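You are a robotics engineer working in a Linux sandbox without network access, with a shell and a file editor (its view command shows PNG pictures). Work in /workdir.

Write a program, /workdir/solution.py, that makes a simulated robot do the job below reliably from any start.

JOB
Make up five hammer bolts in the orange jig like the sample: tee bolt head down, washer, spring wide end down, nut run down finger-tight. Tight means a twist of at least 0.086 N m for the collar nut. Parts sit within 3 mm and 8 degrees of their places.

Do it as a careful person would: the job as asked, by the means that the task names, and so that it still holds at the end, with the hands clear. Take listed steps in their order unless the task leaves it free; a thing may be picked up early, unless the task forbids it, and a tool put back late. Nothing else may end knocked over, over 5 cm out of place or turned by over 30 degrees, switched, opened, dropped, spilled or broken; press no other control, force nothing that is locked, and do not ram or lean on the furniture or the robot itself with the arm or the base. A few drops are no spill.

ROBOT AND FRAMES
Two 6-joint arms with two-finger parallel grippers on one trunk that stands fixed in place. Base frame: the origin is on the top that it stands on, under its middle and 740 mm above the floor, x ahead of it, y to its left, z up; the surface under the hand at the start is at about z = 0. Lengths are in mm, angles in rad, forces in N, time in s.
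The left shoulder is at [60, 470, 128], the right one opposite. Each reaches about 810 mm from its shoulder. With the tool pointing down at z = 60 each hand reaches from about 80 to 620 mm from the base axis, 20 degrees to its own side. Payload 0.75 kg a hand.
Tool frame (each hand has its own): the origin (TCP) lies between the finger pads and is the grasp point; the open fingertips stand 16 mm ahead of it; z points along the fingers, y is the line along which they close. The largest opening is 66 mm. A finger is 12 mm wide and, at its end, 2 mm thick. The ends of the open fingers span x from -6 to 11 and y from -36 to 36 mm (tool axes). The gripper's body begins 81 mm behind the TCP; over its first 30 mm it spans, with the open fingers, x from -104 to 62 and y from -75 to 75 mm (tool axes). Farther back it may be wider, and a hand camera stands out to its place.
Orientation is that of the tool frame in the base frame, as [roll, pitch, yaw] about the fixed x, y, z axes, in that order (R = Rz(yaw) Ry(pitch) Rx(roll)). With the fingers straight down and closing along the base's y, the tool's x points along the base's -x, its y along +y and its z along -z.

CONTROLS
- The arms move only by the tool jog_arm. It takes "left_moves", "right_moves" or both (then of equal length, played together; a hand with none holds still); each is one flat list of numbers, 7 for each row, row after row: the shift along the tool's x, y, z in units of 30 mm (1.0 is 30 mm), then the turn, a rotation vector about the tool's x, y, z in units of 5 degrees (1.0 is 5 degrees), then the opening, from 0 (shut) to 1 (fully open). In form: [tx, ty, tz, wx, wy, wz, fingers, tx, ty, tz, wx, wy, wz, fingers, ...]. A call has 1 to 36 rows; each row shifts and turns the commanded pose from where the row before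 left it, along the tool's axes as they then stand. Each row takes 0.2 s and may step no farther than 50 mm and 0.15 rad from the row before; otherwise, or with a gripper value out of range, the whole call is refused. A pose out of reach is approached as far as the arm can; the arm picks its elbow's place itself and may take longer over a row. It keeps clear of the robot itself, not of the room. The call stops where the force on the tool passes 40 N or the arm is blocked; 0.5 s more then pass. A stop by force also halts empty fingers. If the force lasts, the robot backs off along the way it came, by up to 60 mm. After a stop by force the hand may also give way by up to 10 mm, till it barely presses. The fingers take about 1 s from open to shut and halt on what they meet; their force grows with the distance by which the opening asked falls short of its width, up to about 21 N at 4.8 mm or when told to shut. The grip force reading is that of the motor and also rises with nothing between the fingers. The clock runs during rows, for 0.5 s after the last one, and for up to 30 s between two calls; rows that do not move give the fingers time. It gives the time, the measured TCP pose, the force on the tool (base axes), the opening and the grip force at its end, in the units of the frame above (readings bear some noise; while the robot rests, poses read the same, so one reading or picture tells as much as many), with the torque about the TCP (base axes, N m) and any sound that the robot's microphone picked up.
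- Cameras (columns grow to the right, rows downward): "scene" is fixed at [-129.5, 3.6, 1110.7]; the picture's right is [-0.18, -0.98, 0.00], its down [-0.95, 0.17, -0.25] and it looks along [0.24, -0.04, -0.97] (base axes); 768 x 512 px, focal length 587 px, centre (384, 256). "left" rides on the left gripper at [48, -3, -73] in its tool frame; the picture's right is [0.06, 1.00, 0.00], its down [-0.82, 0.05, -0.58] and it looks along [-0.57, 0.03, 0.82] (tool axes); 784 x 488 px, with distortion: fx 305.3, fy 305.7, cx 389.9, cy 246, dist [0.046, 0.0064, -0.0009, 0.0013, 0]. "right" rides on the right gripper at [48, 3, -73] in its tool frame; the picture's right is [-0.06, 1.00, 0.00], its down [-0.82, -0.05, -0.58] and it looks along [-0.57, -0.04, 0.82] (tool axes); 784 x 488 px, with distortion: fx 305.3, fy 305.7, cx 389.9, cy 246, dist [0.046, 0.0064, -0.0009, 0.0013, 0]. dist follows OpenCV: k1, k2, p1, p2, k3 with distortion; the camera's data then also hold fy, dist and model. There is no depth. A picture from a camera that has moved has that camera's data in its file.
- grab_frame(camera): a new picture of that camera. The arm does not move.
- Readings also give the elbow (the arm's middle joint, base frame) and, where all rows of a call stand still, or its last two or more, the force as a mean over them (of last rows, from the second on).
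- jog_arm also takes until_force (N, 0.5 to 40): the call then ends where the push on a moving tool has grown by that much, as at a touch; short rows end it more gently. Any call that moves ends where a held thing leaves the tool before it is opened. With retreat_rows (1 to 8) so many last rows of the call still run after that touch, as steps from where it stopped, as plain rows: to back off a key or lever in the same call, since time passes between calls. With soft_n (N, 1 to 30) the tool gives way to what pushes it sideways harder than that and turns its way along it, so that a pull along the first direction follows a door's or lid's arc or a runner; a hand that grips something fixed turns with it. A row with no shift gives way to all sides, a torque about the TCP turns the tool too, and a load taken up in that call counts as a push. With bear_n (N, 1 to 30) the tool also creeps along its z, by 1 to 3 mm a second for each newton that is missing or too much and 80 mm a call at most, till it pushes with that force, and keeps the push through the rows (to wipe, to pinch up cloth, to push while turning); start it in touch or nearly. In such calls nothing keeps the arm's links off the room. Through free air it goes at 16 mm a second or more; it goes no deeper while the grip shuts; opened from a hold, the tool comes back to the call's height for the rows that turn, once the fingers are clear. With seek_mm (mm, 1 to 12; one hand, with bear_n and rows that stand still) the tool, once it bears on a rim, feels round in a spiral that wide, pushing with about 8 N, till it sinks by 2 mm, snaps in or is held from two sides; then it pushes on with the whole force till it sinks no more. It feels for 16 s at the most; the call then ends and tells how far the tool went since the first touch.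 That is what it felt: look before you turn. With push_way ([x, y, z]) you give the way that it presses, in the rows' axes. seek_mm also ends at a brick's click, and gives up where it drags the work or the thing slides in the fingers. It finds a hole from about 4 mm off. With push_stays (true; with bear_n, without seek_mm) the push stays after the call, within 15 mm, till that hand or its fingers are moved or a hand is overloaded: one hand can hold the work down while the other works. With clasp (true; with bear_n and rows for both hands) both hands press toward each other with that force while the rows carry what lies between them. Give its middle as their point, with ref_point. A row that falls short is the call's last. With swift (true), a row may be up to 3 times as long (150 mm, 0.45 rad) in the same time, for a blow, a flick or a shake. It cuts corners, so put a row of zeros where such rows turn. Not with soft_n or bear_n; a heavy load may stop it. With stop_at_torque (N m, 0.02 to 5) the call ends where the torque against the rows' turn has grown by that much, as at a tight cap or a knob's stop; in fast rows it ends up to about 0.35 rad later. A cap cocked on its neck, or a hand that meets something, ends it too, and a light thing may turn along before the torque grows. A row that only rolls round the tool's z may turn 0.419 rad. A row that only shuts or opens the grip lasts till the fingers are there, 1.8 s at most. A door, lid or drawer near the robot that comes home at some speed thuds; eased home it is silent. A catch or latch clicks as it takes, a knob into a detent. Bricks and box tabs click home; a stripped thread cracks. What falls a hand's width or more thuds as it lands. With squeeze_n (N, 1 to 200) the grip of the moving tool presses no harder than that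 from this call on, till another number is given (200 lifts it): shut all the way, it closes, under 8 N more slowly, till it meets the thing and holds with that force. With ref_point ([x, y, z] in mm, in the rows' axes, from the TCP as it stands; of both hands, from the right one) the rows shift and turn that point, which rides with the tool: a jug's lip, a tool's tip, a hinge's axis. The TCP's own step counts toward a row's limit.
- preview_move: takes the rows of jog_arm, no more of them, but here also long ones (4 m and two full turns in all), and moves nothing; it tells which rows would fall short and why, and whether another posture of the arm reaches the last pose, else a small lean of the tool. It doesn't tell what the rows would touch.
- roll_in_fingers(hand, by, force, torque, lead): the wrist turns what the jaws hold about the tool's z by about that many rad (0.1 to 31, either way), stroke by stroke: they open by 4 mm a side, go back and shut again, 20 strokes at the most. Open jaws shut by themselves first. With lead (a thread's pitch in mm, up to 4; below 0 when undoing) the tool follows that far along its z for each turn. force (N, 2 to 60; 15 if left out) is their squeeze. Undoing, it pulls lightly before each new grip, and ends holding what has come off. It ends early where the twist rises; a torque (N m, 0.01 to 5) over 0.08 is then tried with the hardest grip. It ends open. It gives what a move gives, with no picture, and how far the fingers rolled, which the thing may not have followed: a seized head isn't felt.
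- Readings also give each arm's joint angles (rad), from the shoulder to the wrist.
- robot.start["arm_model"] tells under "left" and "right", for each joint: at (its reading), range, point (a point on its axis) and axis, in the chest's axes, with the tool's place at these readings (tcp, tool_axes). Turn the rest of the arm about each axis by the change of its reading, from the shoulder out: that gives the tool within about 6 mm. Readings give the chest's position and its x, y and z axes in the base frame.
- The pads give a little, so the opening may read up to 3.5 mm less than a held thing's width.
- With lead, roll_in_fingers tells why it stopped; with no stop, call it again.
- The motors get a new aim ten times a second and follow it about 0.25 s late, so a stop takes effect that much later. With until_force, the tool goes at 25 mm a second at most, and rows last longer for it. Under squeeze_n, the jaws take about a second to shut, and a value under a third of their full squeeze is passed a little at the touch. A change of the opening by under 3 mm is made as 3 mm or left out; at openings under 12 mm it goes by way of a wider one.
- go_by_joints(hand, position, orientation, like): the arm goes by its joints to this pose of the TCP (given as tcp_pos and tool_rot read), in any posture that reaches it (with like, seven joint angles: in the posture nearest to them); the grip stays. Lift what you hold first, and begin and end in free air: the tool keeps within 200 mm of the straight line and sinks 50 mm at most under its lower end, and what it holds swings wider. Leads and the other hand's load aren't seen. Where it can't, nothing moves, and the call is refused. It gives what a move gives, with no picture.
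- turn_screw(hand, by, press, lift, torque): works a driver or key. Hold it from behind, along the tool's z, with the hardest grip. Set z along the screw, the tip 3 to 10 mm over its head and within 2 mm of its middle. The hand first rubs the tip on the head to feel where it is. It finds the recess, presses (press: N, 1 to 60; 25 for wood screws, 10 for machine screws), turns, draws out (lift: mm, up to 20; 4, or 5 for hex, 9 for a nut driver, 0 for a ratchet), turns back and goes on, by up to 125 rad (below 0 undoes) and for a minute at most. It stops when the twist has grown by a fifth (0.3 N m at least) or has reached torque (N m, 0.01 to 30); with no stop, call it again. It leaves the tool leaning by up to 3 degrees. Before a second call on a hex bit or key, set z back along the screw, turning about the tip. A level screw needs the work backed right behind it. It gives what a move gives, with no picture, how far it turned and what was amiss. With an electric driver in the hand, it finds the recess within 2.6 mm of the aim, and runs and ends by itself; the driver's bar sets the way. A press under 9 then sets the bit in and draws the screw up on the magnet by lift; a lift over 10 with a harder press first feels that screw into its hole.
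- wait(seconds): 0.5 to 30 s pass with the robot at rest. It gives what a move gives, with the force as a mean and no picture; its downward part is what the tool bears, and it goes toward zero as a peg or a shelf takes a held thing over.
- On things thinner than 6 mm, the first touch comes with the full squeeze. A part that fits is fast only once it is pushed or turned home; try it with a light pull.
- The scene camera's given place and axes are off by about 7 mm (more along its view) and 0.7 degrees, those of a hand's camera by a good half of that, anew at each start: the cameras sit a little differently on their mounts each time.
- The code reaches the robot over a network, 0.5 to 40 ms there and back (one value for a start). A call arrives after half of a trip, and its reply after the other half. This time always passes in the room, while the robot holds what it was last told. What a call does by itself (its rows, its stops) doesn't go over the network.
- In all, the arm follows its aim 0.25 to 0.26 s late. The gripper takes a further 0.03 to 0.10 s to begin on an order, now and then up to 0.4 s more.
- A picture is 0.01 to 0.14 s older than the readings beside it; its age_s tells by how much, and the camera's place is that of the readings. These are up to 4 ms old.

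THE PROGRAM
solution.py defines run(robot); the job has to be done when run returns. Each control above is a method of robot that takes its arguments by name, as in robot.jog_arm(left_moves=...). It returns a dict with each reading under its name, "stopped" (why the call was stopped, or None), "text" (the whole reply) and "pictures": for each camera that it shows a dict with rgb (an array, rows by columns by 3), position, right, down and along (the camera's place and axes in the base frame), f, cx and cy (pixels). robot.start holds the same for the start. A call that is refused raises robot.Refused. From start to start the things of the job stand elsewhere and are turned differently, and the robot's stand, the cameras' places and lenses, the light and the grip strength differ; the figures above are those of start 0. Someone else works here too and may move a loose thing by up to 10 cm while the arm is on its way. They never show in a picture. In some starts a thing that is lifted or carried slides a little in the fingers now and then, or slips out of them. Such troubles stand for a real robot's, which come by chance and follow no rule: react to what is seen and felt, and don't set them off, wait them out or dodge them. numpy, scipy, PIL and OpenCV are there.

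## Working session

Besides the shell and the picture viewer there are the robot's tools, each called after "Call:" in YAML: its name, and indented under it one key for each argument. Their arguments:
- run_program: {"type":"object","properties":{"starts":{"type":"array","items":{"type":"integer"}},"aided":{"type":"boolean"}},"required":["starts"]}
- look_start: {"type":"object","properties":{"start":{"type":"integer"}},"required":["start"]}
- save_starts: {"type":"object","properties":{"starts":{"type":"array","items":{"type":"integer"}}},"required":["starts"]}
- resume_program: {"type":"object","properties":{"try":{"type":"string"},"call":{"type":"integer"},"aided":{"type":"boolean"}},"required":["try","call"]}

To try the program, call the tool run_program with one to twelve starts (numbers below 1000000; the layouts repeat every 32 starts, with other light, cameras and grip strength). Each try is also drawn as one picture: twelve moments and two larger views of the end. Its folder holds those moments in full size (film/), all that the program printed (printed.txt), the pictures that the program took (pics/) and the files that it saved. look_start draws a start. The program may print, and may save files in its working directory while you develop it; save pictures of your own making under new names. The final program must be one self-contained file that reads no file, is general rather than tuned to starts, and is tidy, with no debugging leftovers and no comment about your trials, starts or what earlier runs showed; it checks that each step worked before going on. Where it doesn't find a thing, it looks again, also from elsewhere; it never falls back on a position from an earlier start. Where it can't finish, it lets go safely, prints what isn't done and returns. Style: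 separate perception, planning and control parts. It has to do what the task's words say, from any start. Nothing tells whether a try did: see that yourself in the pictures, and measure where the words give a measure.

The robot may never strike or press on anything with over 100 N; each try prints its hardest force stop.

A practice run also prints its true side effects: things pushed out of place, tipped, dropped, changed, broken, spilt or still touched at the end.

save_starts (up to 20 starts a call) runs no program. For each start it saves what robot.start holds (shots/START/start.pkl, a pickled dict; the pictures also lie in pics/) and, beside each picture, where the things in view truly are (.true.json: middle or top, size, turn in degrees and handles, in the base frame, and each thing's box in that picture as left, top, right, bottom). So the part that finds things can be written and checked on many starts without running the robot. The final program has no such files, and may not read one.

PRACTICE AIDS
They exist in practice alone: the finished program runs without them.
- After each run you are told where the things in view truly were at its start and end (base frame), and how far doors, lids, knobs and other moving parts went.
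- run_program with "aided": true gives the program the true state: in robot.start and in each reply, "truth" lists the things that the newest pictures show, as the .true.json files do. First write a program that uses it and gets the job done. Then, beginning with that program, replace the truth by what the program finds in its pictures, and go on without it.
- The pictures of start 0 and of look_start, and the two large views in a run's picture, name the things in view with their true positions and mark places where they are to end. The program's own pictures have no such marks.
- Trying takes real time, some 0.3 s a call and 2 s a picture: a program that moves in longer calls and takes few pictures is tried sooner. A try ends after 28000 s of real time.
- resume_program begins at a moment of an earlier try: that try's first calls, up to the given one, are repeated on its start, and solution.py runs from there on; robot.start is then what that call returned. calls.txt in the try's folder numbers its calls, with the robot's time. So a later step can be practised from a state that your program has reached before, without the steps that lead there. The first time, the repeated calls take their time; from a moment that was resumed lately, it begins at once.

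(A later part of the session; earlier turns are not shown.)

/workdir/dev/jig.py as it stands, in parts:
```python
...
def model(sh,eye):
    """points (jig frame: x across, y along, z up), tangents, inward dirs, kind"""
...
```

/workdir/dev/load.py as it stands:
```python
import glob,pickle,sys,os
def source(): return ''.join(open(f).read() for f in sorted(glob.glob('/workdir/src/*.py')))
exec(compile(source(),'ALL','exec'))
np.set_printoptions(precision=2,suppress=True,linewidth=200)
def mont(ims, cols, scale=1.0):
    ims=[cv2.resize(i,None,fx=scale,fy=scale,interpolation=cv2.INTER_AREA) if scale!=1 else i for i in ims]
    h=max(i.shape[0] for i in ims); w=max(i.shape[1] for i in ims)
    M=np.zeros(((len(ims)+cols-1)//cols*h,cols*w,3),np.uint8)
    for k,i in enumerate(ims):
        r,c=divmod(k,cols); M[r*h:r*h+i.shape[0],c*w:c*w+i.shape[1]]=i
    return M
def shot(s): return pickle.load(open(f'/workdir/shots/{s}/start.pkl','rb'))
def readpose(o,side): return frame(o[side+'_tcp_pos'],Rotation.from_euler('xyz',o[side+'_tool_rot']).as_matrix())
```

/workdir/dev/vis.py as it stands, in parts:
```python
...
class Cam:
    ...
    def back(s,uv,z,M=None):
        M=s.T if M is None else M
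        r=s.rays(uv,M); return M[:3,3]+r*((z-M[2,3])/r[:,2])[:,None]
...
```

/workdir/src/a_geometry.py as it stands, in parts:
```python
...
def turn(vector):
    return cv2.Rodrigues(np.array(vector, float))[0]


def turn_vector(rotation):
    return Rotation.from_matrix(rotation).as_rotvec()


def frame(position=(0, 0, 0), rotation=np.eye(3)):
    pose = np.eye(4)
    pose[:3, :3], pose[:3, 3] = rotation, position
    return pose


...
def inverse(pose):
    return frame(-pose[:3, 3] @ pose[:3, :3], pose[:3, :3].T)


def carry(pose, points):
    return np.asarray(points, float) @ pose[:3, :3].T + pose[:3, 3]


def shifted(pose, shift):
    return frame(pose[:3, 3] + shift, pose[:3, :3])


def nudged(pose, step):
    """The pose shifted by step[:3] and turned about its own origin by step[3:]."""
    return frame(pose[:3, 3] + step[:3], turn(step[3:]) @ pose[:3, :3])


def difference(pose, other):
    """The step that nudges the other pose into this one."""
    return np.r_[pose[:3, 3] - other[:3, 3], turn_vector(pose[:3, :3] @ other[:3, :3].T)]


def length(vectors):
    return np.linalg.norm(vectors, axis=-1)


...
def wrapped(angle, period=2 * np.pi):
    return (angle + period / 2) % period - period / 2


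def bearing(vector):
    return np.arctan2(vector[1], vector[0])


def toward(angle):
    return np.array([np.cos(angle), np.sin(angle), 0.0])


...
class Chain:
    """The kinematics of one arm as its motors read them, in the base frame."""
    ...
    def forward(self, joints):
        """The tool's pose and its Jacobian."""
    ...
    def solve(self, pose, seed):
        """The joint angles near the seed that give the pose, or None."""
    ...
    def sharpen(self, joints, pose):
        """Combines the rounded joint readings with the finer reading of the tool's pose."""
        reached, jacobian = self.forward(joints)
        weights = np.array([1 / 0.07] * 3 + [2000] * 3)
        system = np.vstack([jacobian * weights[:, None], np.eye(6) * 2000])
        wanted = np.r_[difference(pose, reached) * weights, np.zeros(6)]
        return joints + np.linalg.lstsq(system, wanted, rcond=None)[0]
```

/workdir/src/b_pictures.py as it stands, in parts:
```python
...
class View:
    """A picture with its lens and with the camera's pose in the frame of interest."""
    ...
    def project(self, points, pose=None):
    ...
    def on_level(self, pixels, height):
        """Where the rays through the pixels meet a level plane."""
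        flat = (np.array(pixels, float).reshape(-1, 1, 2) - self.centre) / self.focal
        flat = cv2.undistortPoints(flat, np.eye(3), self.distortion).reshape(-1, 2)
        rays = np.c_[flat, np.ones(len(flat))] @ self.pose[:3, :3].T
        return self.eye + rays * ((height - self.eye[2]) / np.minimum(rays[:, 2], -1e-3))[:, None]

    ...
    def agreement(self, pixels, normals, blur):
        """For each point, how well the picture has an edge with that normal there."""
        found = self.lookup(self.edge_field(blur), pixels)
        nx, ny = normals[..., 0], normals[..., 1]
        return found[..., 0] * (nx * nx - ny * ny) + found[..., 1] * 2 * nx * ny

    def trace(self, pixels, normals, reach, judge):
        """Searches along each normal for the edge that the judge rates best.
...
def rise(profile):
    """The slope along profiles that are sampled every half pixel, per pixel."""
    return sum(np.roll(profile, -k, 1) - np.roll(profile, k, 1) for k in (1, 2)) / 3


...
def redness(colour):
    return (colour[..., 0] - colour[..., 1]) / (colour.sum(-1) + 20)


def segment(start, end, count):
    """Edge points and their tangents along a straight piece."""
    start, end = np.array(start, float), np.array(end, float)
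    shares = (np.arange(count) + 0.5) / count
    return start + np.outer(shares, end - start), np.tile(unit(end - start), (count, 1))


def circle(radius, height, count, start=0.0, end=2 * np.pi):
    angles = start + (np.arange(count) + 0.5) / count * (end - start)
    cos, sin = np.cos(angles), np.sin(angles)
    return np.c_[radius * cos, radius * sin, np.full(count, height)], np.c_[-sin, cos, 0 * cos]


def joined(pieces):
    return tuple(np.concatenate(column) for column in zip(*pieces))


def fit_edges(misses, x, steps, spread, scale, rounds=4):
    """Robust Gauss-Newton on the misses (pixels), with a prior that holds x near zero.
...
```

View /workdir/tmp/a.png

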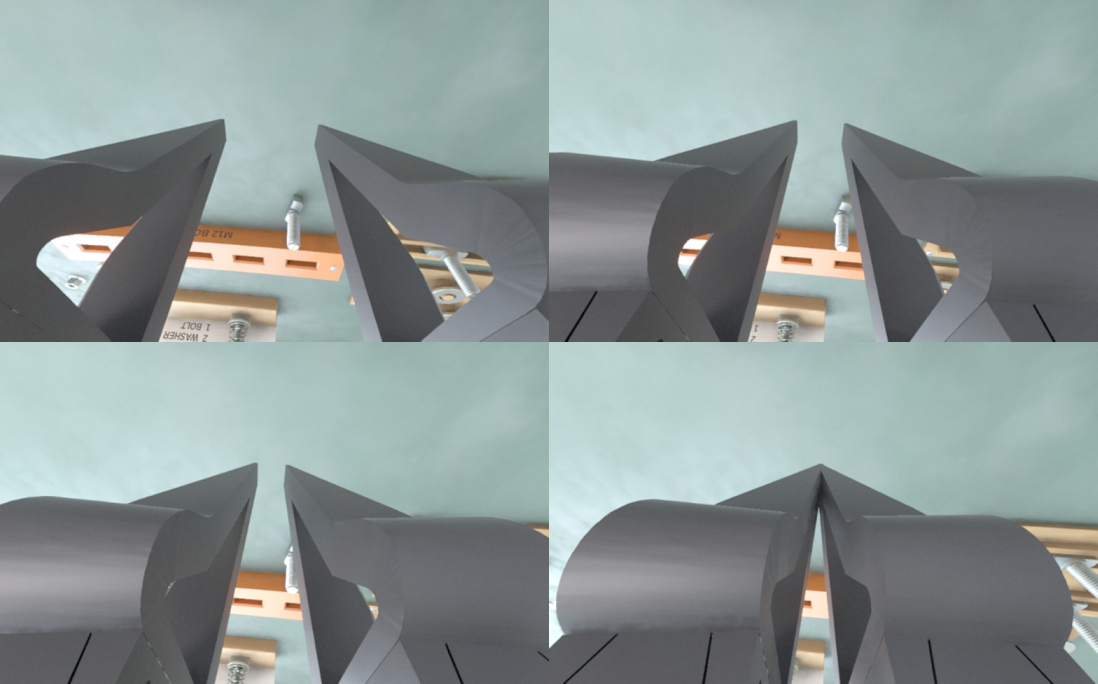

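```bash
cd /workdir
cat > src/c_landmarks.py <<'E'


# =============================================================================
# Perception: the jig, the fingers and the arms' true geometry
#
# The world frame lies on the table under the jig's middle, y along the jig.
# =============================================================================

JIG_HALF = np.array([28.2, 175.3])
JIG_TOP = 24.4
POCKET_HALF = np.array([6.5, 17.7])
POCKET_MOUTH = 22.3
POCKET_FLOOR = 13.0
POCKETS = np.outer(np.arange(-2, 3), 64 * Y)


def rectangle(middle, half, heights, spacing):
    """The sides at +x, +y, -x and -y, each at its own height, with outward normals."""
    corners = np.array([[1, -1], [1, 1], [-1, 1], [-1, -1], [1, -1]]) * half + middle[:2]
    return joined(segment([*a, z], [*b, z], int(length(b - a) / spacing))
                  for a, b, z in zip(corners, corners[1:], heights))


def jig_rim(profile, nearness):
    strength = -rise(profile[..., 0] - profile[..., 1])
    red = redness(profile)
    return strength, (strength > 3) & (np.roll(red, 6, 1) > 0.12) & (np.roll(red, -6, 1) < -0.008)


def pocket_rim(profile, nearness):
    strength = rise(profile[..., 0])
    red = redness(profile)
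    return strength, (strength > 3) & (np.roll(red, 6, 1) > 0.08) & (np.roll(red, -6, 1) > 0.12)


def orange_patch(view):
    """The pose and the length of the largest orange patch before the robot, or None."""
    mask = (redness(view.colour) > 0.14) & view.free
    count, labels = cv2.connectedComponents(mask.astype(np.uint8))
    best, best_area = None, 2000
    for label in np.flatnonzero(np.bincount(labels.ravel(), minlength=count)[1:] > 150) + 1:
        points = view.on_level(np.argwhere(labels == label)[:, ::-1], 0.8 * JIG_TOP)[:, :2]
        corners = cv2.boxPoints(cv2.minAreaRect(points.astype(np.float32))).astype(float)
        across, along = sorted(np.diff(corners[:3], axis=0), key=length)
        middle, area = corners.mean(0), length(across) * length(along)
        if area > best_area and length(across) < 120 and 0 < middle[0] < 650 and abs(middle[1]) < 450:
            heading = wrapped(bearing(along) - np.pi / 2, np.pi)
            best, best_area = (frame([*middle, 0], turn(heading * Z)), length(along)), area
    return best


def fit_jig(view, empty_pockets, reach):
    """The camera's pose by the jig's edges and the information on it, or None."""
    sides = np.r_[view.eye[:2], -view.eye[:2]] > np.tile(JIG_HALF, 2)
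    rims = [(rectangle(np.zeros(3), JIG_HALF, np.where(sides, 0, JIG_TOP), 5.5), jig_rim)]
    if len(empty_pockets):
        pockets = joined(rectangle(p, POCKET_HALF, [POCKET_MOUTH] * 4, 3.2) for p in empty_pockets)
        rims.append((pockets, pocket_rim))
    step = np.zeros(6)
    for radius in [r for r in (45, 30, 20, 12, 6) if r <= reach] + [3, 3]:
        found = []
        for (points, tangents), judge in rims:
            pixels, normals = view.outline(points, tangents, nudged(view.pose, step))
            edges, seen = view.trace(pixels, normals, radius, judge)
            found.append((points[seen], edges[seen], normals[seen]))
        points, edges, normals = joined(found)
        if len(points) < 25:
            return None
        step, miss, information = fit_edges(
            lambda x: ((view.project(points, nudged(view.pose, x)) - edges) * normals).sum(1),
            step, POSE_STEPS, [30] * 3 + [0.15] * 3, max(radius / 4, 0.5), rounds=5)
    return (nudged(view.pose, step), information) if np.median(abs(miss)) < 0.4 else None


def finger_corners(opening, side):
    """The outline of a finger in the tool frame: down the pad, across the tip and up the back."""
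    pad = opening / 2
    return np.array([[-10.9, pad + 0.9, -32], [-2.4, pad + 0.9, 17.9], [7.9, pad + 0.9, 17.8],
                     [9.6, pad + 0.8, 14], [16.1, pad + 12.2, -16]]) * [1, side, 1]


def finger_edges(opening):
    pieces = []
    for side in (-1, 1):
        corners = finger_corners(opening, side)
        pieces += [segment(corners[i], corners[i + 1], count) for i, count in ((0, 30), (1, 8), (3, 24))]
    return joined(pieces)


def past_fingers(view, camera, opening):
    """The part of a hand camera's picture that the fingers leave free."""
    free = np.ones(view.rgb.shape[:2], np.uint8)
    for side in (-1, 1):
        corners = finger_corners(opening, side)
        outline = view.project(np.vstack([corners[0] + 0.5 * (corners[0] - corners[1]), corners]), camera)
        knee = view.project(corners[4] + 0.7 * (corners[4] - corners[3]), camera)
        far = view.centre[0] + side * 3000
        polygon = np.vstack([outline, knee, [far, knee[1] - 60], [far, 3000]])
        cv2.fillPoly(free, [np.rint(polygon).astype(np.int32)], 0)
    return cv2.erode(free, np.ones((7, 7), np.uint8)) > 0


def fit_fingers(view, camera, opening, reach):
    """The camera's pose in the tool frame by the fingers' edges and the information on it."""
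    points, tangents = finger_edges(opening)
    shifts = np.array(list(itertools.product(np.arange(-reach, reach + 0.1), repeat=3)))
    normals = view.outline(points, tangents, camera)[1]
    merit = view.agreement(view.project(points - shifts[:, None], camera), normals, 3).mean(1)
    camera = shifted(camera, shifts[merit.argmax()])
    step = np.zeros(6)
    for radius in (6, 3, 3):
        pixels, normals = view.outline(points, tangents, nudged(camera, step))
        edges, seen = view.trace(pixels, normals, radius, any_edge)
        step, miss, information = fit_edges(
            lambda x: ((view.project(points, nudged(camera, x)) - edges) * normals).sum(1)[seen],
            step, POSE_STEPS, [5] * 3 + [0.3 * DEGREE] * 3, max(radius / 4, 0.5))
    good = seen.mean() > 0.5 and np.median(abs(miss)) < 0.6
    return (nudged(camera, step), information) if good else None


def cross_matrix(vector):
    return np.cross(np.eye(3), vector)


class Calibration:
    """Where an arm's tool and camera truly are for given joint readings.

    The unknowns are the pose of the arm's foot, the zero of each joint beyond
    the first, and the camera's seat on the hand."""

    SPREAD = np.r_[40, 40, 1.5, np.array([0.35, 0.35, 4, 0.8, 0.8, 3.5, 3.5, 3.5]) * DEGREE,
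                   3.5, 3.5, 3.5, [0.22 * DEGREE] * 3]
    JIG_NOISE = np.array([0.2] * 3 + [0.06 * DEGREE] * 3)
    FINGER_NOISE = np.array([0.3] * 3 + [0.15 * DEGREE] * 3)

    def __init__(self, chain, seat):
        self.chain, self.given_seat = chain, seat
        self.foot = frame(chain.shoulder * [1, 1, 0])
        self.anchor(np.eye(4))

    def anchor(self, jig):
        """Starts afresh from a rough pose of the jig in the base frame."""
        self.given_foot = inverse(jig) @ self.foot
        self.values = np.zeros(len(self.SPREAD))
        self.covariance = np.diag(self.SPREAD ** 2)
        self.sightings = []

    @property
    def base(self):
        return nudged(self.given_foot, self.values[:6]) @ inverse(self.foot)

    @property
    def zeros(self):
        return np.r_[0, self.values[6:11]]

    @property
    def seat(self):
        return nudged(self.given_seat, self.values[11:])

    @property
    def shoulder(self):
        return carry(self.base, self.chain.shoulder)

    def tool(self, joints):
        return self.base @ self.chain.pose(joints + self.zeros)

    def joints_for(self, pose, seed):
        joints = self.chain.solve(inverse(self.base) @ pose, seed + self.zeros)
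        return None if joints is None else joints - self.zeros

    def camera(self, joints):
        """The camera's pose and its Jacobian; in the tool frame if there are no joints."""
        if joints is None:
            return self.seat, np.eye(6, len(self.SPREAD), 11)
        base = self.base
        tool, by_joints = self.chain.forward(joints + self.zeros)
        tool = base @ tool
        camera = tool @ self.seat
        by_foot, by_tool = np.eye(6), np.eye(6)
        by_foot[:3, 3:] = -cross_matrix(camera[:3, 3] - carry(base, self.foot[:3, 3]))
        by_tool[:3, 3:] = -cross_matrix(camera[:3, 3] - tool[:3, 3])
        by_joints = by_tool @ np.kron(np.eye(2), base[:3, :3]) @ by_joints
        return camera, np.hstack([by_foot, by_joints[:, 1:], np.kron(np.eye(2), tool[:3, :3])])

    def doubt(self, joints, point):
        """How many millimetres a world point may lie from where the camera is thought to see it."""
        camera, jacobian = self.camera(joints)
        jacobian = jacobian[:3] - cross_matrix(point - camera[:3, 3]) @ jacobian[3:]
        return np.sqrt(np.trace(jacobian @ self.covariance @ jacobian.T))

    def add(self, joints, pose, information):
        """Takes in a measured pose of the camera, in the tool frame if there are no joints."""
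        noise = np.diag((self.FINGER_NOISE if joints is None else self.JIG_NOISE) ** 2)
        self.sightings.append((joints, pose, information @ np.linalg.inv(np.eye(6) + noise @ information)))
        for _ in range(4 if len(self.sightings) < 12 else 1):
            system, pull = np.diag(self.SPREAD ** -2.0), -self.values / self.SPREAD ** 2
            for joints, pose, weight in self.sightings:
                camera, jacobian = self.camera(joints)
                miss = difference(pose, camera)
                if len(self.sightings) >= 12:
                    weight = weight / (1 + miss @ weight @ miss / 40)
                system += jacobian.T @ weight @ jacobian
                pull += jacobian.T @ weight @ miss
            self.covariance = np.linalg.inv(system)
            self.values = self.values + self.covariance @ pull
E
cat > tmp/t2.py <<'E'
exec(open('/workdir/dev/load.py').read())
import time
ims=[]
for s in range(32):
    d=shot(s);r=orange_patch(View(d['pictures']['scene']))
    out=[s,None if r is None else (r[0][:2,3].round(0).tolist(),round(bearing(r[0][:,0])/DEGREE),int(r[1]))]
    for a in('left','right'):
        v=View(d['pictures'][a]);seat=inverse(readpose(d,a))@v.given
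        t=time.time();f=fit_fingers(v,seat,66,10)
        out.append(None if f is None else (difference(f[0],seat)*[1,1,1,57,57,57]).round(1).tolist())
        if f and s<4: v.free=past_fingers(v,f[0],66); im=v.rgb.copy(); im[~v.free]//=3; ims.append(im[...,::-1])
    if s<8 or None in out: print(*out)
    else: print(*out[:2],end=' ')
print(time.time()-t, d['pictures']['left']['position'],d['pictures']['left']['right'])
cv2.imwrite('tmp/a.png',mont(ims[:4],2,.6))
E
python3 tmp/t2.py
```

```text
0 ([308.0, -28.0], 0, 349) [-3.1, 1.9, 2.3, 0.2, -0.3, 0.1] [1.1, -1.4, -3.9, -0.4, 0.2, -0.1]
1 ([296.0, -35.0], 0, 362) [1.6, -0.8, 4.3, 0.5, 0.1, 0.1] [2.1, -0.6, 3.0, -0.2, 0.1, -0.2]
2 ([290.0, -15.0], 1, 371) [0.3, -1.1, 5.9, 0.4, 0.2, 0.4] [-2.8, 3.4, 5.0, -0.2, -0.0, -0.4]
3 ([323.0, 13.0], 1, 384) [5.6, -1.0, -5.3, 0.3, 0.5, -0.3] [2.5, 2.7, -6.1, -0.9, 0.5, -0.4]
4 ([309.0, -24.0], 0, 356) [-1.3, 0.2, -1.5, -0.0, -0.4, -0.2] [-0.4, -0.9, 0.3, -0.3, 0.2, 0.4]
5 ([261.0, -12.0], 0, 353) [-1.2, 1.8, 2.6, -0.3, -0.1, -0.0] [-4.8, -2.7, 0.6, 0.0, -0.3, 0.3]
6 ([302.0, -16.0], -1, 350) [-1.9, 1.9, -2.8, -0.2, -0.5, -0.1] [1.8, 0.6, 3.2, -0.7, 0.3, -0.0]
7 ([326.0, -105.0], 0, 183) [-0.2, -3.1, -3.3, 0.8, -0.3, 0.2] [0.8, -0.0, -1.3, -0.3, -0.0, -0.4]
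8 ([311.0, 78.0], -3, 200) 9 ([305.0, -3.0], 0, 353) 10 ([311.0, 92.0], 0, 373) 11 ([202.0, -13.0], 0, 348) 12 ([258.0, -48.0], 0, 367) 13 ([301.0, 75.0], -1, 350) 14 ([266.0, -28.0], 0, 381) 15 ([296.0, 54.0], -2, 227) 16 ([305.0, -21.0], 0, 354) 17 ([319.0, -25.0], 0, 354) 18 ([288.0, -2.0], -2, 401) 19 ([303.0, -3.0], 0, 345) 20 ([294.0, -46.0], 0, 380) 21 ([305.0, 78.0], 0, 373) 22 ([282.0, -23.0], 0, 371) 23 ([227.0, 27.0], 0, 362) 24 ([332.0, 87.0], -2, 369) 25 ([261.0, -16.0], 0, 356) 26 ([295.0, -22.0], 0, 356) 27 ([307.0, -1.0], 1, 367) 28 ([315.0, -13.0], 0, 351) 29 ([304.0, -34.0], 0, 342) 30 ([281.0, 244.0], -38, 128) 31 ([302.0, -11.0], 0, 358) 0.21060514450073242 [265.6 165.  326.1] [-0.06  1.    0.01]
```

View /workdir/tmp/a.png

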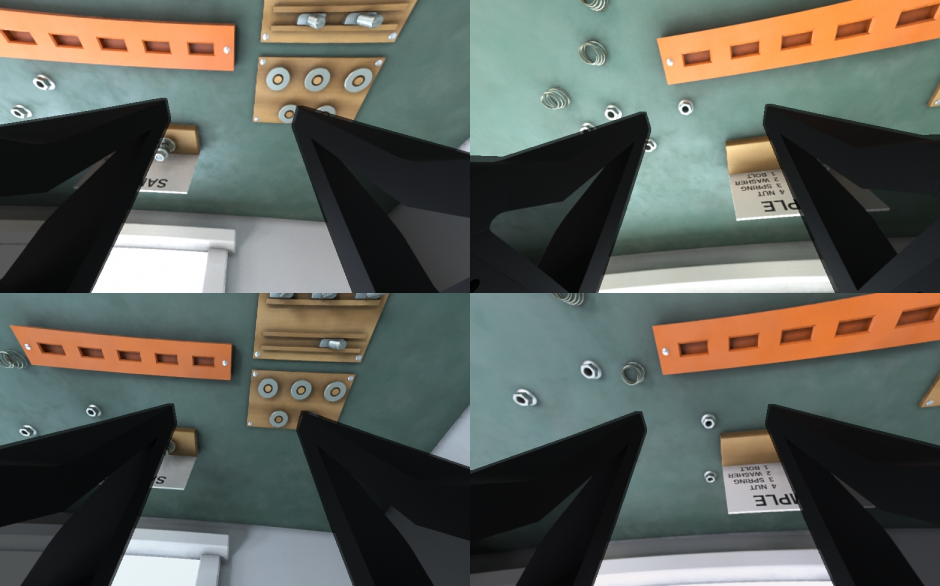

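```bash
cd /workdir; cat > src/f_control.py <<'E'


# =============================================================================
# Control: one arm
# =============================================================================

class Setback(Exception):
    """A step did not work out."""


class Arm:
    """Moves one arm to poses in the world frame and looks through its camera."""

    DEAD_BAND = np.array([2.7, 14.5, 5.0, 1.0, 3.0, 4.5]) * 1e-3
    ROWS_PER_CALL = 36

    def __init__(self, robot, side):
        self.robot, self.side, self.reading = robot, side, robot.start
        self.outward = 1 if side == "left" else -1
        self.chain = Chain(robot.start["arm_model"][side], robot.start["chest position"])
        self.model = Calibration(self.chain, inverse(self.read_pose) @ View(robot.start["pictures"][side]).given)
        self.command = self.read_pose
        self.opening = FULL_OPENING
        self.sag = np.array([0.7, 6.5, 1.0, -3.0, -1.0, 2.5]) * 1e-3

    def read(self, name):
        return self.reading[f"{self.side}_{name}"]

    @property
    def read_pose(self):
        return frame(self.read("tcp_pos"), Rotation.from_euler("xyz", self.read("tool_rot")).as_matrix())

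    @property
    def joints(self):
        return self.chain.sharpen(np.array(self.read("joint angles"))[Chain.MOVING], self.read_pose)

    @property
    def pose(self):
        return self.model.tool(self.joints)

    @property
    def gap(self):
        return self.read("gripper_width")

    def look(self):
        """A picture, placed in the world, with the joints and the tool's pose at that moment."""
        view = View(self.robot.grab_frame(camera=self.side)["pictures"][self.side])
        view.joints = self.joints
        view.free = past_fingers(view, self.model.seat, self.gap)
        return self.place(view)

    def place(self, view):
        view.tool = self.model.tool(view.joints)
        view.pose = view.tool @ self.model.seat
        return view

    def jog(self, commands, **options):
        """Plays commanded poses, one a row. Returns why the arm stopped short, or None."""
        for first in range(0, len(commands), self.ROWS_PER_CALL):
            rows = []
            for command in commands[first:first + self.ROWS_PER_CALL]:
                step = inverse(self.command) @ command
                rows += [*step[:3, 3] / 30, *turn_vector(step[:3, :3]) / (5 * DEGREE), self.opening / FULL_OPENING]
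                self.command = command
            self.reading = self.robot.jog_arm(**{f"{self.side}_moves": np.round(rows, 6).tolist()}, **options)
            if self.reading["stopped"]:
                self.command = self.read_pose
                return self.reading["stopped"]
        return None

    def restart(self):
        """Makes the commanded pose known again, in free air."""
        joints = self.joints - self.sag
        self.command = self.chain.pose(joints)
        self.reading = self.robot.go_by_joints(
            hand=self.side, position=self.command[:3, 3].tolist(), like=np.insert(joints, 2, 0).tolist(),
            orientation=Rotation.from_matrix(self.command[:3, :3]).as_euler("xyz").tolist())

    def follow(self, path, free=True, **options):
        """Leads the joints along a path, commanding ahead of it by their friction and sag."""
        path = np.array(path)
        ways = np.clip(np.diff(path, axis=0, prepend=[self.joints]) / 7e-4, -1, 1)
        if len(path) > 2:
            ways[-1] = np.clip((path[-1] - path[-3]) / 7e-4, -1, 1)
        aims = list(path - self.sag + ways * self.DEAD_BAND)
        aims += [aims[-1], path[-1] - self.sag] if free else []
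        stop = self.jog([self.chain.pose(aim) for aim in aims], **options)
        if free and not stop:
            self.sag += 0.4 * np.clip(self.joints - path[-1], -0.01, 0.01)
        return stop

    def go(self, *poses, pace=28, **options):
        path = [self.joints]
        for pose in poses:
            leg = joint_path(self.model, path[-1], pose, pace)
            if leg is None:
                raise Setback(f"a pose is beyond the {self.side} arm's reach")
            path += leg
        return self.follow(path[1:], **options)

    def settle(self, pose, across=0.6, upright=1.0, tries=6):
        """Corrects the pose until the tool stands within so many millimetres of it."""
        for _ in range(tries):
            miss = difference(pose, self.pose)
            if length(miss[:2]) < across and abs(miss[2]) < upright and length(miss[3:]) < 0.8 * DEGREE:
                return True
            self.follow([self.model.joints_for(pose, self.joints)])
        return False

    def set_opening(self, opening, rows=1, **options):
        self.opening = opening
        self.jog([self.command] * rows, **options)
        return self.gap
E
cat > src/e_planning.py <<'E'


# =============================================================================
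# Planning: reach and paths
# =============================================================================

FULL_OPENING = 66.0
WRIST_BEHIND = 200.0
WRIST_REACH = 598.0
SIGHT_LINE = np.array([-np.sin(9 * DEGREE), 0, np.cos(9 * DEGREE)])


def upright(heading):
    """The tool's rotation with the fingers down and the camera looking toward the heading."""
    return turn(heading * Z) @ POINTING_DOWN


def joints_at(model, pose):
    """The joint angles for a world pose in the elbow-up posture, or None."""
    wrist = (inverse(model.base) @ pose @ [0, 0, -WRIST_BEHIND, 1])[:3] - model.chain.shoulder
    if not 130 < length(wrist) < WRIST_REACH:
        return None
    waist, span = bearing(wrist), length(wrist)
    fold = 2 * np.arccos(span / (WRIST_REACH + 10))
    shoulder = np.arctan2(length(wrist[:2]), wrist[2]) - fold / 2 - 0.2
    elbow = fold + 0.2
    roll = wrapped(bearing(-pose[:3, 0] @ model.base[:3, :3]) - waist)
    joints = model.joints_for(pose, np.array([-waist, shoulder, elbow, 0, np.pi - shoulder - elbow, roll]))
    if joints is None:
        return None
    joints[5] = wrapped(joints[5])
    low, high = model.chain.limits.T
    usable = (joints > low + 0.04).all() and (joints < high - 0.04).all()
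    return joints if usable and abs(joints[3]) < 1.3 and joints[4] > 0.25 else None


def joint_path(model, start, pose, pace):
    """Joint angles, row by row, that swing the tool round the shoulder to the pose, or None."""
    goal = joints_at(model, pose)
    if goal is None:
        return None
    begin = model.tool(start)
    ends = np.array([begin[:3, 3], pose[:3, 3]]) - model.shoulder
    radii, angles = length(ends[:, :2]), np.unwrap(np.arctan2(ends[:, 1], ends[:, 0]))
    way = length([np.diff(radii)[0], radii.max() * np.diff(angles)[0], np.diff(ends[:, 2])[0]])
    twist = abs(goal - start)[[0, 3, 5]].sum() + abs((goal - start)[[1, 2, 4]].sum())
    count = int(np.ceil(1.3 * max(way / pace, twist / 0.11, 0.1)))
    path = []
    for share in np.arange(1, count + 1) / count:
        share -= 0.3 * np.sin(2 * np.pi * share) / (2 * np.pi)
        mix = np.array([1 - share, share])
        seed = mix @ [start, goal]
        position = model.shoulder + mix @ radii * toward(mix @ angles) + mix @ ends[:, 2] * Z
        joints = model.joints_for(frame(position, model.tool(seed)[:3, :3]), seed)
        path.append(seed if joints is None else joints)
    return path


def viewpoint(model, target, distance, rotation):
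    """The tool's pose that has the target in the picture's free strip."""
    return frame(target - rotation @ (model.seat[:3, 3] + distance * SIGHT_LINE), rotation)
E
cat > dev/devtail.py <<'E'


import pickle as _pickle, time as _time
class Logged:
    def __init__(s, robot):
        s._r = robot; s.start = robot.start; s.Refused = robot.Refused; s.log = []; s.notes = []
    def __getattr__(s, name):
        def call(**k):
            o = getattr(s._r, name)(**k)
            lean = dict(o); lean['pictures'] = {c: {a: b for a, b in p.items() if a != 'rgb'} for c, p in (o.get('pictures') or {}).items()}
            s.log.append((name, k, lean))
            if 'truth' in o: s.truth = o['truth']
            return o
        return call
    def save(s): _pickle.dump((s.start, s.log, s.notes), open('log.pkl', 'wb'))
_look = Arm.look
def _logged_look(self):
    v = _look(self)
    self.robot.notes.append(dict(call=len(self.robot.log), side=self.side, pose=v.pose, tool=v.tool, joints=v.joints, gap=self.gap, tag=getattr(self.robot, '__dict__').get('tag')))
    return v
Arm.look = _logged_look
_run = run
def run(robot):
    r = Logged(robot); t = _time.process_time()
    try: _run(r)
    finally:
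        r.save(); print('calls', len(r.log), 'clock', [o['clock'] for n, k, o in r.log if 'clock' in o][-1:], 'cpu', round(_time.process_time() - t))
E
cat > build.py <<'E'
"""build.py [final | experiment.py]"""
import sys,glob
s=''.join(open(f).read() for f in sorted(glob.glob('/workdir/src/*.py')))
a=sys.argv[1:] 
if a!=['final']:
    for f in a: s+='\n\n'+open(f).read()
    s+=open('/workdir/dev/devtail.py').read()
compile(s,'solution.py','exec')
open('/workdir/solution.py','w').write(s)
E
cat > tmp/t3.py <<'E'
exec(open('/workdir/dev/load.py').read())
d=shot(0)
for side in('left','right'):
    class R: start=d
    a=Arm(R,side);print(a.joints,joints_at(a.model,a.pose))
    for p in([200,470,100],[300,0,100],[0,200,30],[300,-50,20]):
        for h in (0,1,-2): print(p,h,joints_at(a.model,frame(np.multiply(p,[1,a.outward,1]),upright(h))))
E
python3 tmp/t3.py
```

```text
[0.87 0.06 1.42 0.   1.67 0.86] [0.87 0.06 1.42 0.   1.67 0.86]
[200, 470, 100] 0 [-0.   -0.68  2.59  0.    1.24 -0.  ]
[200, 470, 100] 1 [-0.   -0.68  2.59  0.    1.24  1.  ]
[200, 470, 100] -2 [-0.   -0.68  2.59 -0.    1.24 -2.  ]
[300, 0, 100] 0 [1.1  0.65 1.02 0.   1.47 1.1 ]
[300, 0, 100] 1 [1.1  0.65 1.02 0.   1.47 2.1 ]
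[300, 0, 100] -2 [ 1.1   0.65  1.02 -0.    1.47 -0.9 ]
[0, 200, 30] 0 [ 1.79 -0.02  2.32  0.    0.84  1.79]
[0, 200, 30] 1 [ 1.79 -0.02  2.32  0.    0.84  2.79]
[0, 200, 30] -2 [ 1.79 -0.02  2.32 -0.    0.84 -0.21]
[300, -50, 20] 0 [1.14 0.92 0.78 0.   1.43 1.14]
[300, -50, 20] 1 [1.14 0.92 0.79 0.   1.43 2.14]
[300, -50, 20] -2 [ 1.14  0.92  0.78 -0.    1.43 -0.86]
[ 0.9   0.25  1.27 -0.    1.63  0.9 ] [ 0.9   0.25  1.27 -0.    1.63  0.9 ]
[200, 470, 100] 0 [ 0.   -0.68  2.59  0.    1.24  0.  ]
[200, 470, 100] 1 [ 0.   -0.68  2.59 -0.    1.24 -1.  ]
[200, 470, 100] -2 [ 0.   -0.69  2.59  0.    1.24  2.  ]
[300, 0, 100] 0 [1.1  0.65 1.02 0.   1.47 1.1 ]
[300, 0, 100] 1 [1.1  0.65 1.02 0.   1.47 0.1 ]
[300, 0, 100] -2 None
[0, 200, 30] 0 None
[0, 200, 30] 1 None
[0, 200, 30] -2 None
[300, -50, 20] 0 [1.14 0.93 0.78 0.   1.43 1.14]
[300, -50, 20] 1 [1.14 0.93 0.78 0.   1.44 0.14]
[300, -50, 20] -2 None
```

```bash
cd /workdir; python3 - <<'E'
p='src/e_planning.py';s=open(p).read()
s=s.replace("""    joints = model.joints_for(pose, np.array([-waist, shoulder, elbow, 0, np.pi - shoulder - elbow, roll]))
""","""    sense = np.sign(model.chain.axes[0, 2])
    seed = np.array([sense * waist, shoulder, elbow, 0, np.pi - shoulder - elbow, -sense * roll])
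    joints = model.joints_for(pose, seed)
""")
open(p,'w').write(s)
E
cat > tmp/base.py <<'E'
CAL = [(90, 250, -0.35, 0, 0), (110, 190, 0.35, 0, 0), (90, 230, 0, -0.45, 0), (110, 200, -0.3, 0, -0.3), (100, 200, 0, 0, 0.35),
       (120, 190, -1.1, 0, 0), (120, 210, -2.0, -0.2, 0), (100, 200, -2.9, 0, 0), (150, 300, -1.2, -0.6, 0), (20, 170, 0, 0, 0)]
def refine(arm, view, empty=POCKETS):
    doubt = arm.model.doubt(view.joints, view.on_level([[390, 90]], 20)[0])
    reach = 2.5 * doubt * 305 / view.eye[2] + 6
    r = fit_jig(view, empty, reach)
    if r:
        d = difference(r[0], view.pose); p = view.on_level([[390, 90]], 20)[0]
        if VERB: print('  doubt %.1f' % doubt, 'miss', (d[:3] + np.cross(d[3:], p - view.eye)).round(1), (d[3:] / DEGREE).round(2))
        arm.model.add(view.joints, *r); arm.place(view)
    else: print('  no jig fit')
    return r
def park(arm):
    arm.go(arm.model.base @ frame([270, arm.outward * 440, 210], upright(0)))
def calibrate(arm, guess):
    s = arm.outward
    arm.model.anchor(guess)
    arm.go(viewpoint(arm.model, s * 110 * Y, 330, upright(0)))
    view = arm.look()
    arm.model.add(None, *fit_fingers(view, arm.model.seat, arm.gap, 10))
    view.free = past_fingers(view, arm.model.seat, arm.gap)
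    patch, size = orange_patch(View.__new__(View)) if False else orange_patch(inbase(arm, view))
    if VERB: print('patch', patch[:2, 3].round(), size.round())
    keep = arm.model.sightings[0]
    arm.model.anchor(patch); arm.model.add(*keep); arm.place(view)
    refine(arm, view)
    for y, dist, h, lx, ly in CAL:
        for more in (0, 30, 60):
            pose = viewpoint(arm.model, s * (y + more) * Y, dist, turn([s * lx, ly, 0]) @ upright(s * h))
            if joints_at(arm.model, pose) is not None: break
        else: print('skip', y, dist); continue
        arm.go(pose); view = arm.look(); refine(arm, view)
        f = fit_fingers(view, arm.model.seat, arm.gap, 0)
        if f and len(arm.model.sightings) < 8: arm.model.add(None, *f)
    print(arm.side, (arm.model.values * np.r_[1, 1, 1, [57.3] * 8, 1, 1, 1, [57.3] * 3]).round(1))
def inbase(arm, view):
    view.pose = inverse(arm.model.base) @ view.pose
    return view
VERB = True
np.set_printoptions(precision=2, suppress=True, linewidth=200)
def setup(robot):
    arms = [Arm(robot, 'left'), Arm(robot, 'right')]
    for a in arms: a.restart(); park(a)
    guess = orange_patch(View(robot.grab_frame(camera='scene')['pictures']['scene']))[0]
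    for a in arms:
        calibrate(a, guess); park(a)
    return arms, guess
E
cat > tmp/x1.py <<'E'
def run(robot):
    arms, guess = setup(robot)
    for a in arms:
        for p in ([0, 100, 90], [0, 30, 90], [0, 30, 80], [100, 200, 60], [-150, 300, 70]):
            pose = frame(np.multiply(p, [1, a.outward, 1]), upright(-a.outward * 1.2))
            a.go(shifted(pose, 30 * Z)); a.go(pose, pace=10); out = [difference(a.pose, pose)[:3].round(1)]
            for k in range(3):
                a.follow([a.model.joints_for(pose, a.joints)]); out.append(difference(a.pose, pose)[:3].round(1))
            print(p, *out, (a.sag * 1e3).round())
            a.go(shifted(pose, 60 * Z))
        park(a)
E
python3 build.py tmp/base.py tmp/x1.py
```

```text
(no output)
```

Call:
run_program:
  starts: [3]

```text
start 3: the program crashed; ended at 78 s after 31 calls; force stops 0; side effects: none; picture: runs/008_start3/film.png
truly, at the start (base frame, mm): tee bolt middle [223.0, 411.0, 26.0], turned -150.0 degrees; wide washer middle [350.0, 345.0, 20.0], turned -90.0 degrees; cone spring middle [209.0, -195.0, 12.0], turned -111.0 degrees; tee bolt middle [215.0, 285.0, 32.0], turned -90.0 degrees; wide washer middle [350.0, 285.0, 20.0], turned -90.0 degrees; cone spring middle [122.0, -322.0, 12.0], turned -5.0 degrees; tee bolt middle [215.0, 225.0, 32.0], turned -90.0 degrees; wide washer middle [350.0, 225.0, 20.0], turned -90.0 degrees; cone spring middle [331.0, -426.0, 12.0], turned 33.0 degrees; tee bolt middle [275.0, 315.0, 32.0], turned -90.0 degrees; wide washer middle [410.0, 315.0, 20.0], turned -90.0 degrees; cone spring middle [192.0, -274.0, 12.0], turned 111.0 degrees; wide washer middle [410.0, 255.0, 20.0], turned -90.0 degrees; cone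 spring middle [280.0, -344.0, 12.0], turned -151.0 degrees; collar nut middle [344.0, -261.0, 7.0], turned 98.0 degrees; collar nut middle [411.0, -190.0, 7.0], turned 74.0 degrees
truly, at the end (base frame, mm): tee bolt middle [223.0, 411.0, 26.0], turned -150.0 degrees; wide washer middle [350.0, 345.0, 20.0], turned -90.0 degrees; cone spring middle [209.0, -195.0, 12.0], turned -111.0 degrees; tee bolt middle [215.0, 285.0, 32.0], turned -90.0 degrees; wide washer middle [350.0, 285.0, 20.0], turned -90.0 degrees; cone spring middle [122.0, -322.0, 12.0], turned -5.0 degrees; tee bolt middle [215.0, 225.0, 32.0], turned -90.0 degrees; wide washer middle [350.0, 225.0, 20.0], turned -90.0 degrees; cone spring middle [331.0, -426.0, 12.0], turned 33.0 degrees; tee bolt middle [275.0, 315.0, 32.0], turned -90.0 degrees; wide washer middle [410.0, 315.0, 20.0], turned -90.0 degrees; cone spring middle [192.0, -274.0, 12.0], turned 111.0 degrees; wide washer middle [410.0, 255.0, 20.0], turned -90.0 degrees; cone spring middle [280.0, -344.0, 12.0], turned -151.0 degrees; collar nut middle [344.0, -261.0, 7.0], turned 98.0 degrees; collar nut middle [411.0, -190.0, 7.0], turned 74.0 degrees
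patch [313.   4.] 323.0
  doubt 74.2 miss [ 6.2 16.4 -3. ] [-1.06  1.2  -0.25]
  doubt 2.5 miss [-4.2 -1.  -0. ] [-0.29 -1.11 -0.2 ]
  doubt 0.9 miss [-0.8  0.2 -0.5] [ 0.15 -1.19 -0.03]
  doubt 1.0 miss [ 0.6 -1.1  1.2] [ 0.11 -0.62  0.36]
  doubt 0.6 miss [-0.   0.2 -0.3] [ 0.04 -0.57 -0.04]
  doubt 0.5 miss [-0.8 -0.1  0. ] [ 0.2  -1.76 -0.09]
  doubt 0.6 miss [-0.1  0.1 -0.5] [-0.08 -1.27  0.02]
  doubt 0.6 miss [-0.2  0.1  0.1] [-0.1  -1.31 -0.03]
  doubt 0.4 miss [ 0.1  0.2 -0.1] [-0.16 -0.66 -0.1 ]
  doubt 0.7 miss [-0.3 -0.7 -1. ] [ 0.08 -0.67  0.11]
  doubt 0.3 miss [ 0.1 -0.1 -0.3] [-0.12 -0.88 -0.01]
left [14.2 33.4  0.1 -0.  -0.3 -1.6  0.1  0.2  0.9 -1.4  1.2  5.7 -1.6 -4.8 -0.2 -0.   0.1]
calls 31 clock [77.9] cpu 3
Traceback (most recent call last):
  File "solution.py", line 738, in run
    try: _run(r)
         ~~~~^^^
  File "solution.py", line 704, in run
    arms, guess = setup(robot)
                  ~~~~~^^^^^^^
  File "solution.py", line 699, in setup
    calibrate(a, guess); park(a)
    ~~~~~~~~~^^^^^^^^^^
  File "solution.py", line 673, in calibrate
    arm.model.add(None, *fit_fingers(view, arm.model.seat, arm.gap, 10))
    ~~~~~~~~~~~~~^^^^^^^^^^^^^^^^^^^^^^^^^^^^^^^^^^^^^^^^^^^^^^^^^^^^^^^
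TypeError: Value after * must be an iterable, not NoneType
```

```bash
cd /workdir; cat >> dev/load.py <<'E'
class Run:
    def __init__(s,name):
        s.dir=sorted(glob.glob(f'/workdir/runs/{name}*'))[0]
        s.start,s.log,s.notes=pickle.load(open(s.dir+'/log.pkl','rb'))
    def picture(s,call,cam=None):
        o=s.log[call-1][2]['pictures'];cam=cam or list(o)[0]
        return dict(o[cam],rgb=cv2.imread(f'{s.dir}/pics/{call:03d}_{cam}.png')[...,::-1].copy())
    def view(s,n):
        v=View(s.picture(n['call']),n['pose']);v.tool=n['tool'];v.joints=n['joints'];v.gap=n['gap']
        v.free=past_fingers(v,inverse(v.tool)@v.pose,v.gap);return v
def dots(im,px,col,k=1,off=(0,0)):
    for p in (np.reshape(px,(-1,2))-off+.5)*k-.5: cv2.circle(im,(int(p[0]*16),int(p[1]*16)),12,col,-1,cv2.LINE_AA,4)
def save(im,name='a'): cv2.imwrite(f'/workdir/tmp/{name}.png',np.ascontiguousarray(im[...,::-1]))
E
ls runs/008_start3/pics | tr '\n' ' '; cat > tmp/t4.py <<'E'
exec(open('/workdir/dev/load.py').read())
R=Run('008');v=R.view(R.notes[-1]);print(R.notes[-1]['call'],v.gap)
seat=inverse(v.tool)@v.pose
points, tangents = finger_edges(v.gap)
shifts = np.array(list(itertools.product(np.arange(-10, 10.1), repeat=3)))
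normals = v.outline(points, tangents, seat)[1]
merit = v.agreement(v.project(points - shifts[:, None], seat), normals, 3).mean(1);print(shifts[merit.argmax()],merit.max())
im=v.rgb.copy();dots(im,v.project(points,shifted(seat,shifts[merit.argmax()])),(255,0,0));save(im)
E
python3 tmp/t4.py
```

```text
000_left.json 000_left.png 000_right.json 000_right.png 000_scene.json 000_scene.png 007_scene.json 007_scene.png 009_left.json 009_left.png 012_left.json 012_left.png 014_left.json 014_left.png 017_left.json 017_left.png 020_left.json 020_left.png 022_left.json 022_left.png 025_left.json 025_left.png 027_left.json 027_left.png 030_left.json 030_left.png 033_left.json 033_left.png 037_left.json 037_left.png 042_right.json 042_right.png [ WARN:0@0.199] global loadsave.cpp:275 findDecoder imread_('/workdir/runs/008_start3/pics/031_right.png'): can't open/read file: check file path/integrity
Traceback (most recent call last):
  File "/workdir/tmp/t4.py", line 2, in <module>
    R=Run('008');v=R.view(R.notes[-1]);print(R.notes[-1]['call'],v.gap)
                   ~~~~~~^^^^^^^^^^^^^
  File "<string>", line 22, in view
  File "<string>", line 20, in picture
TypeError: 'NoneType' object is not subscriptable
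```

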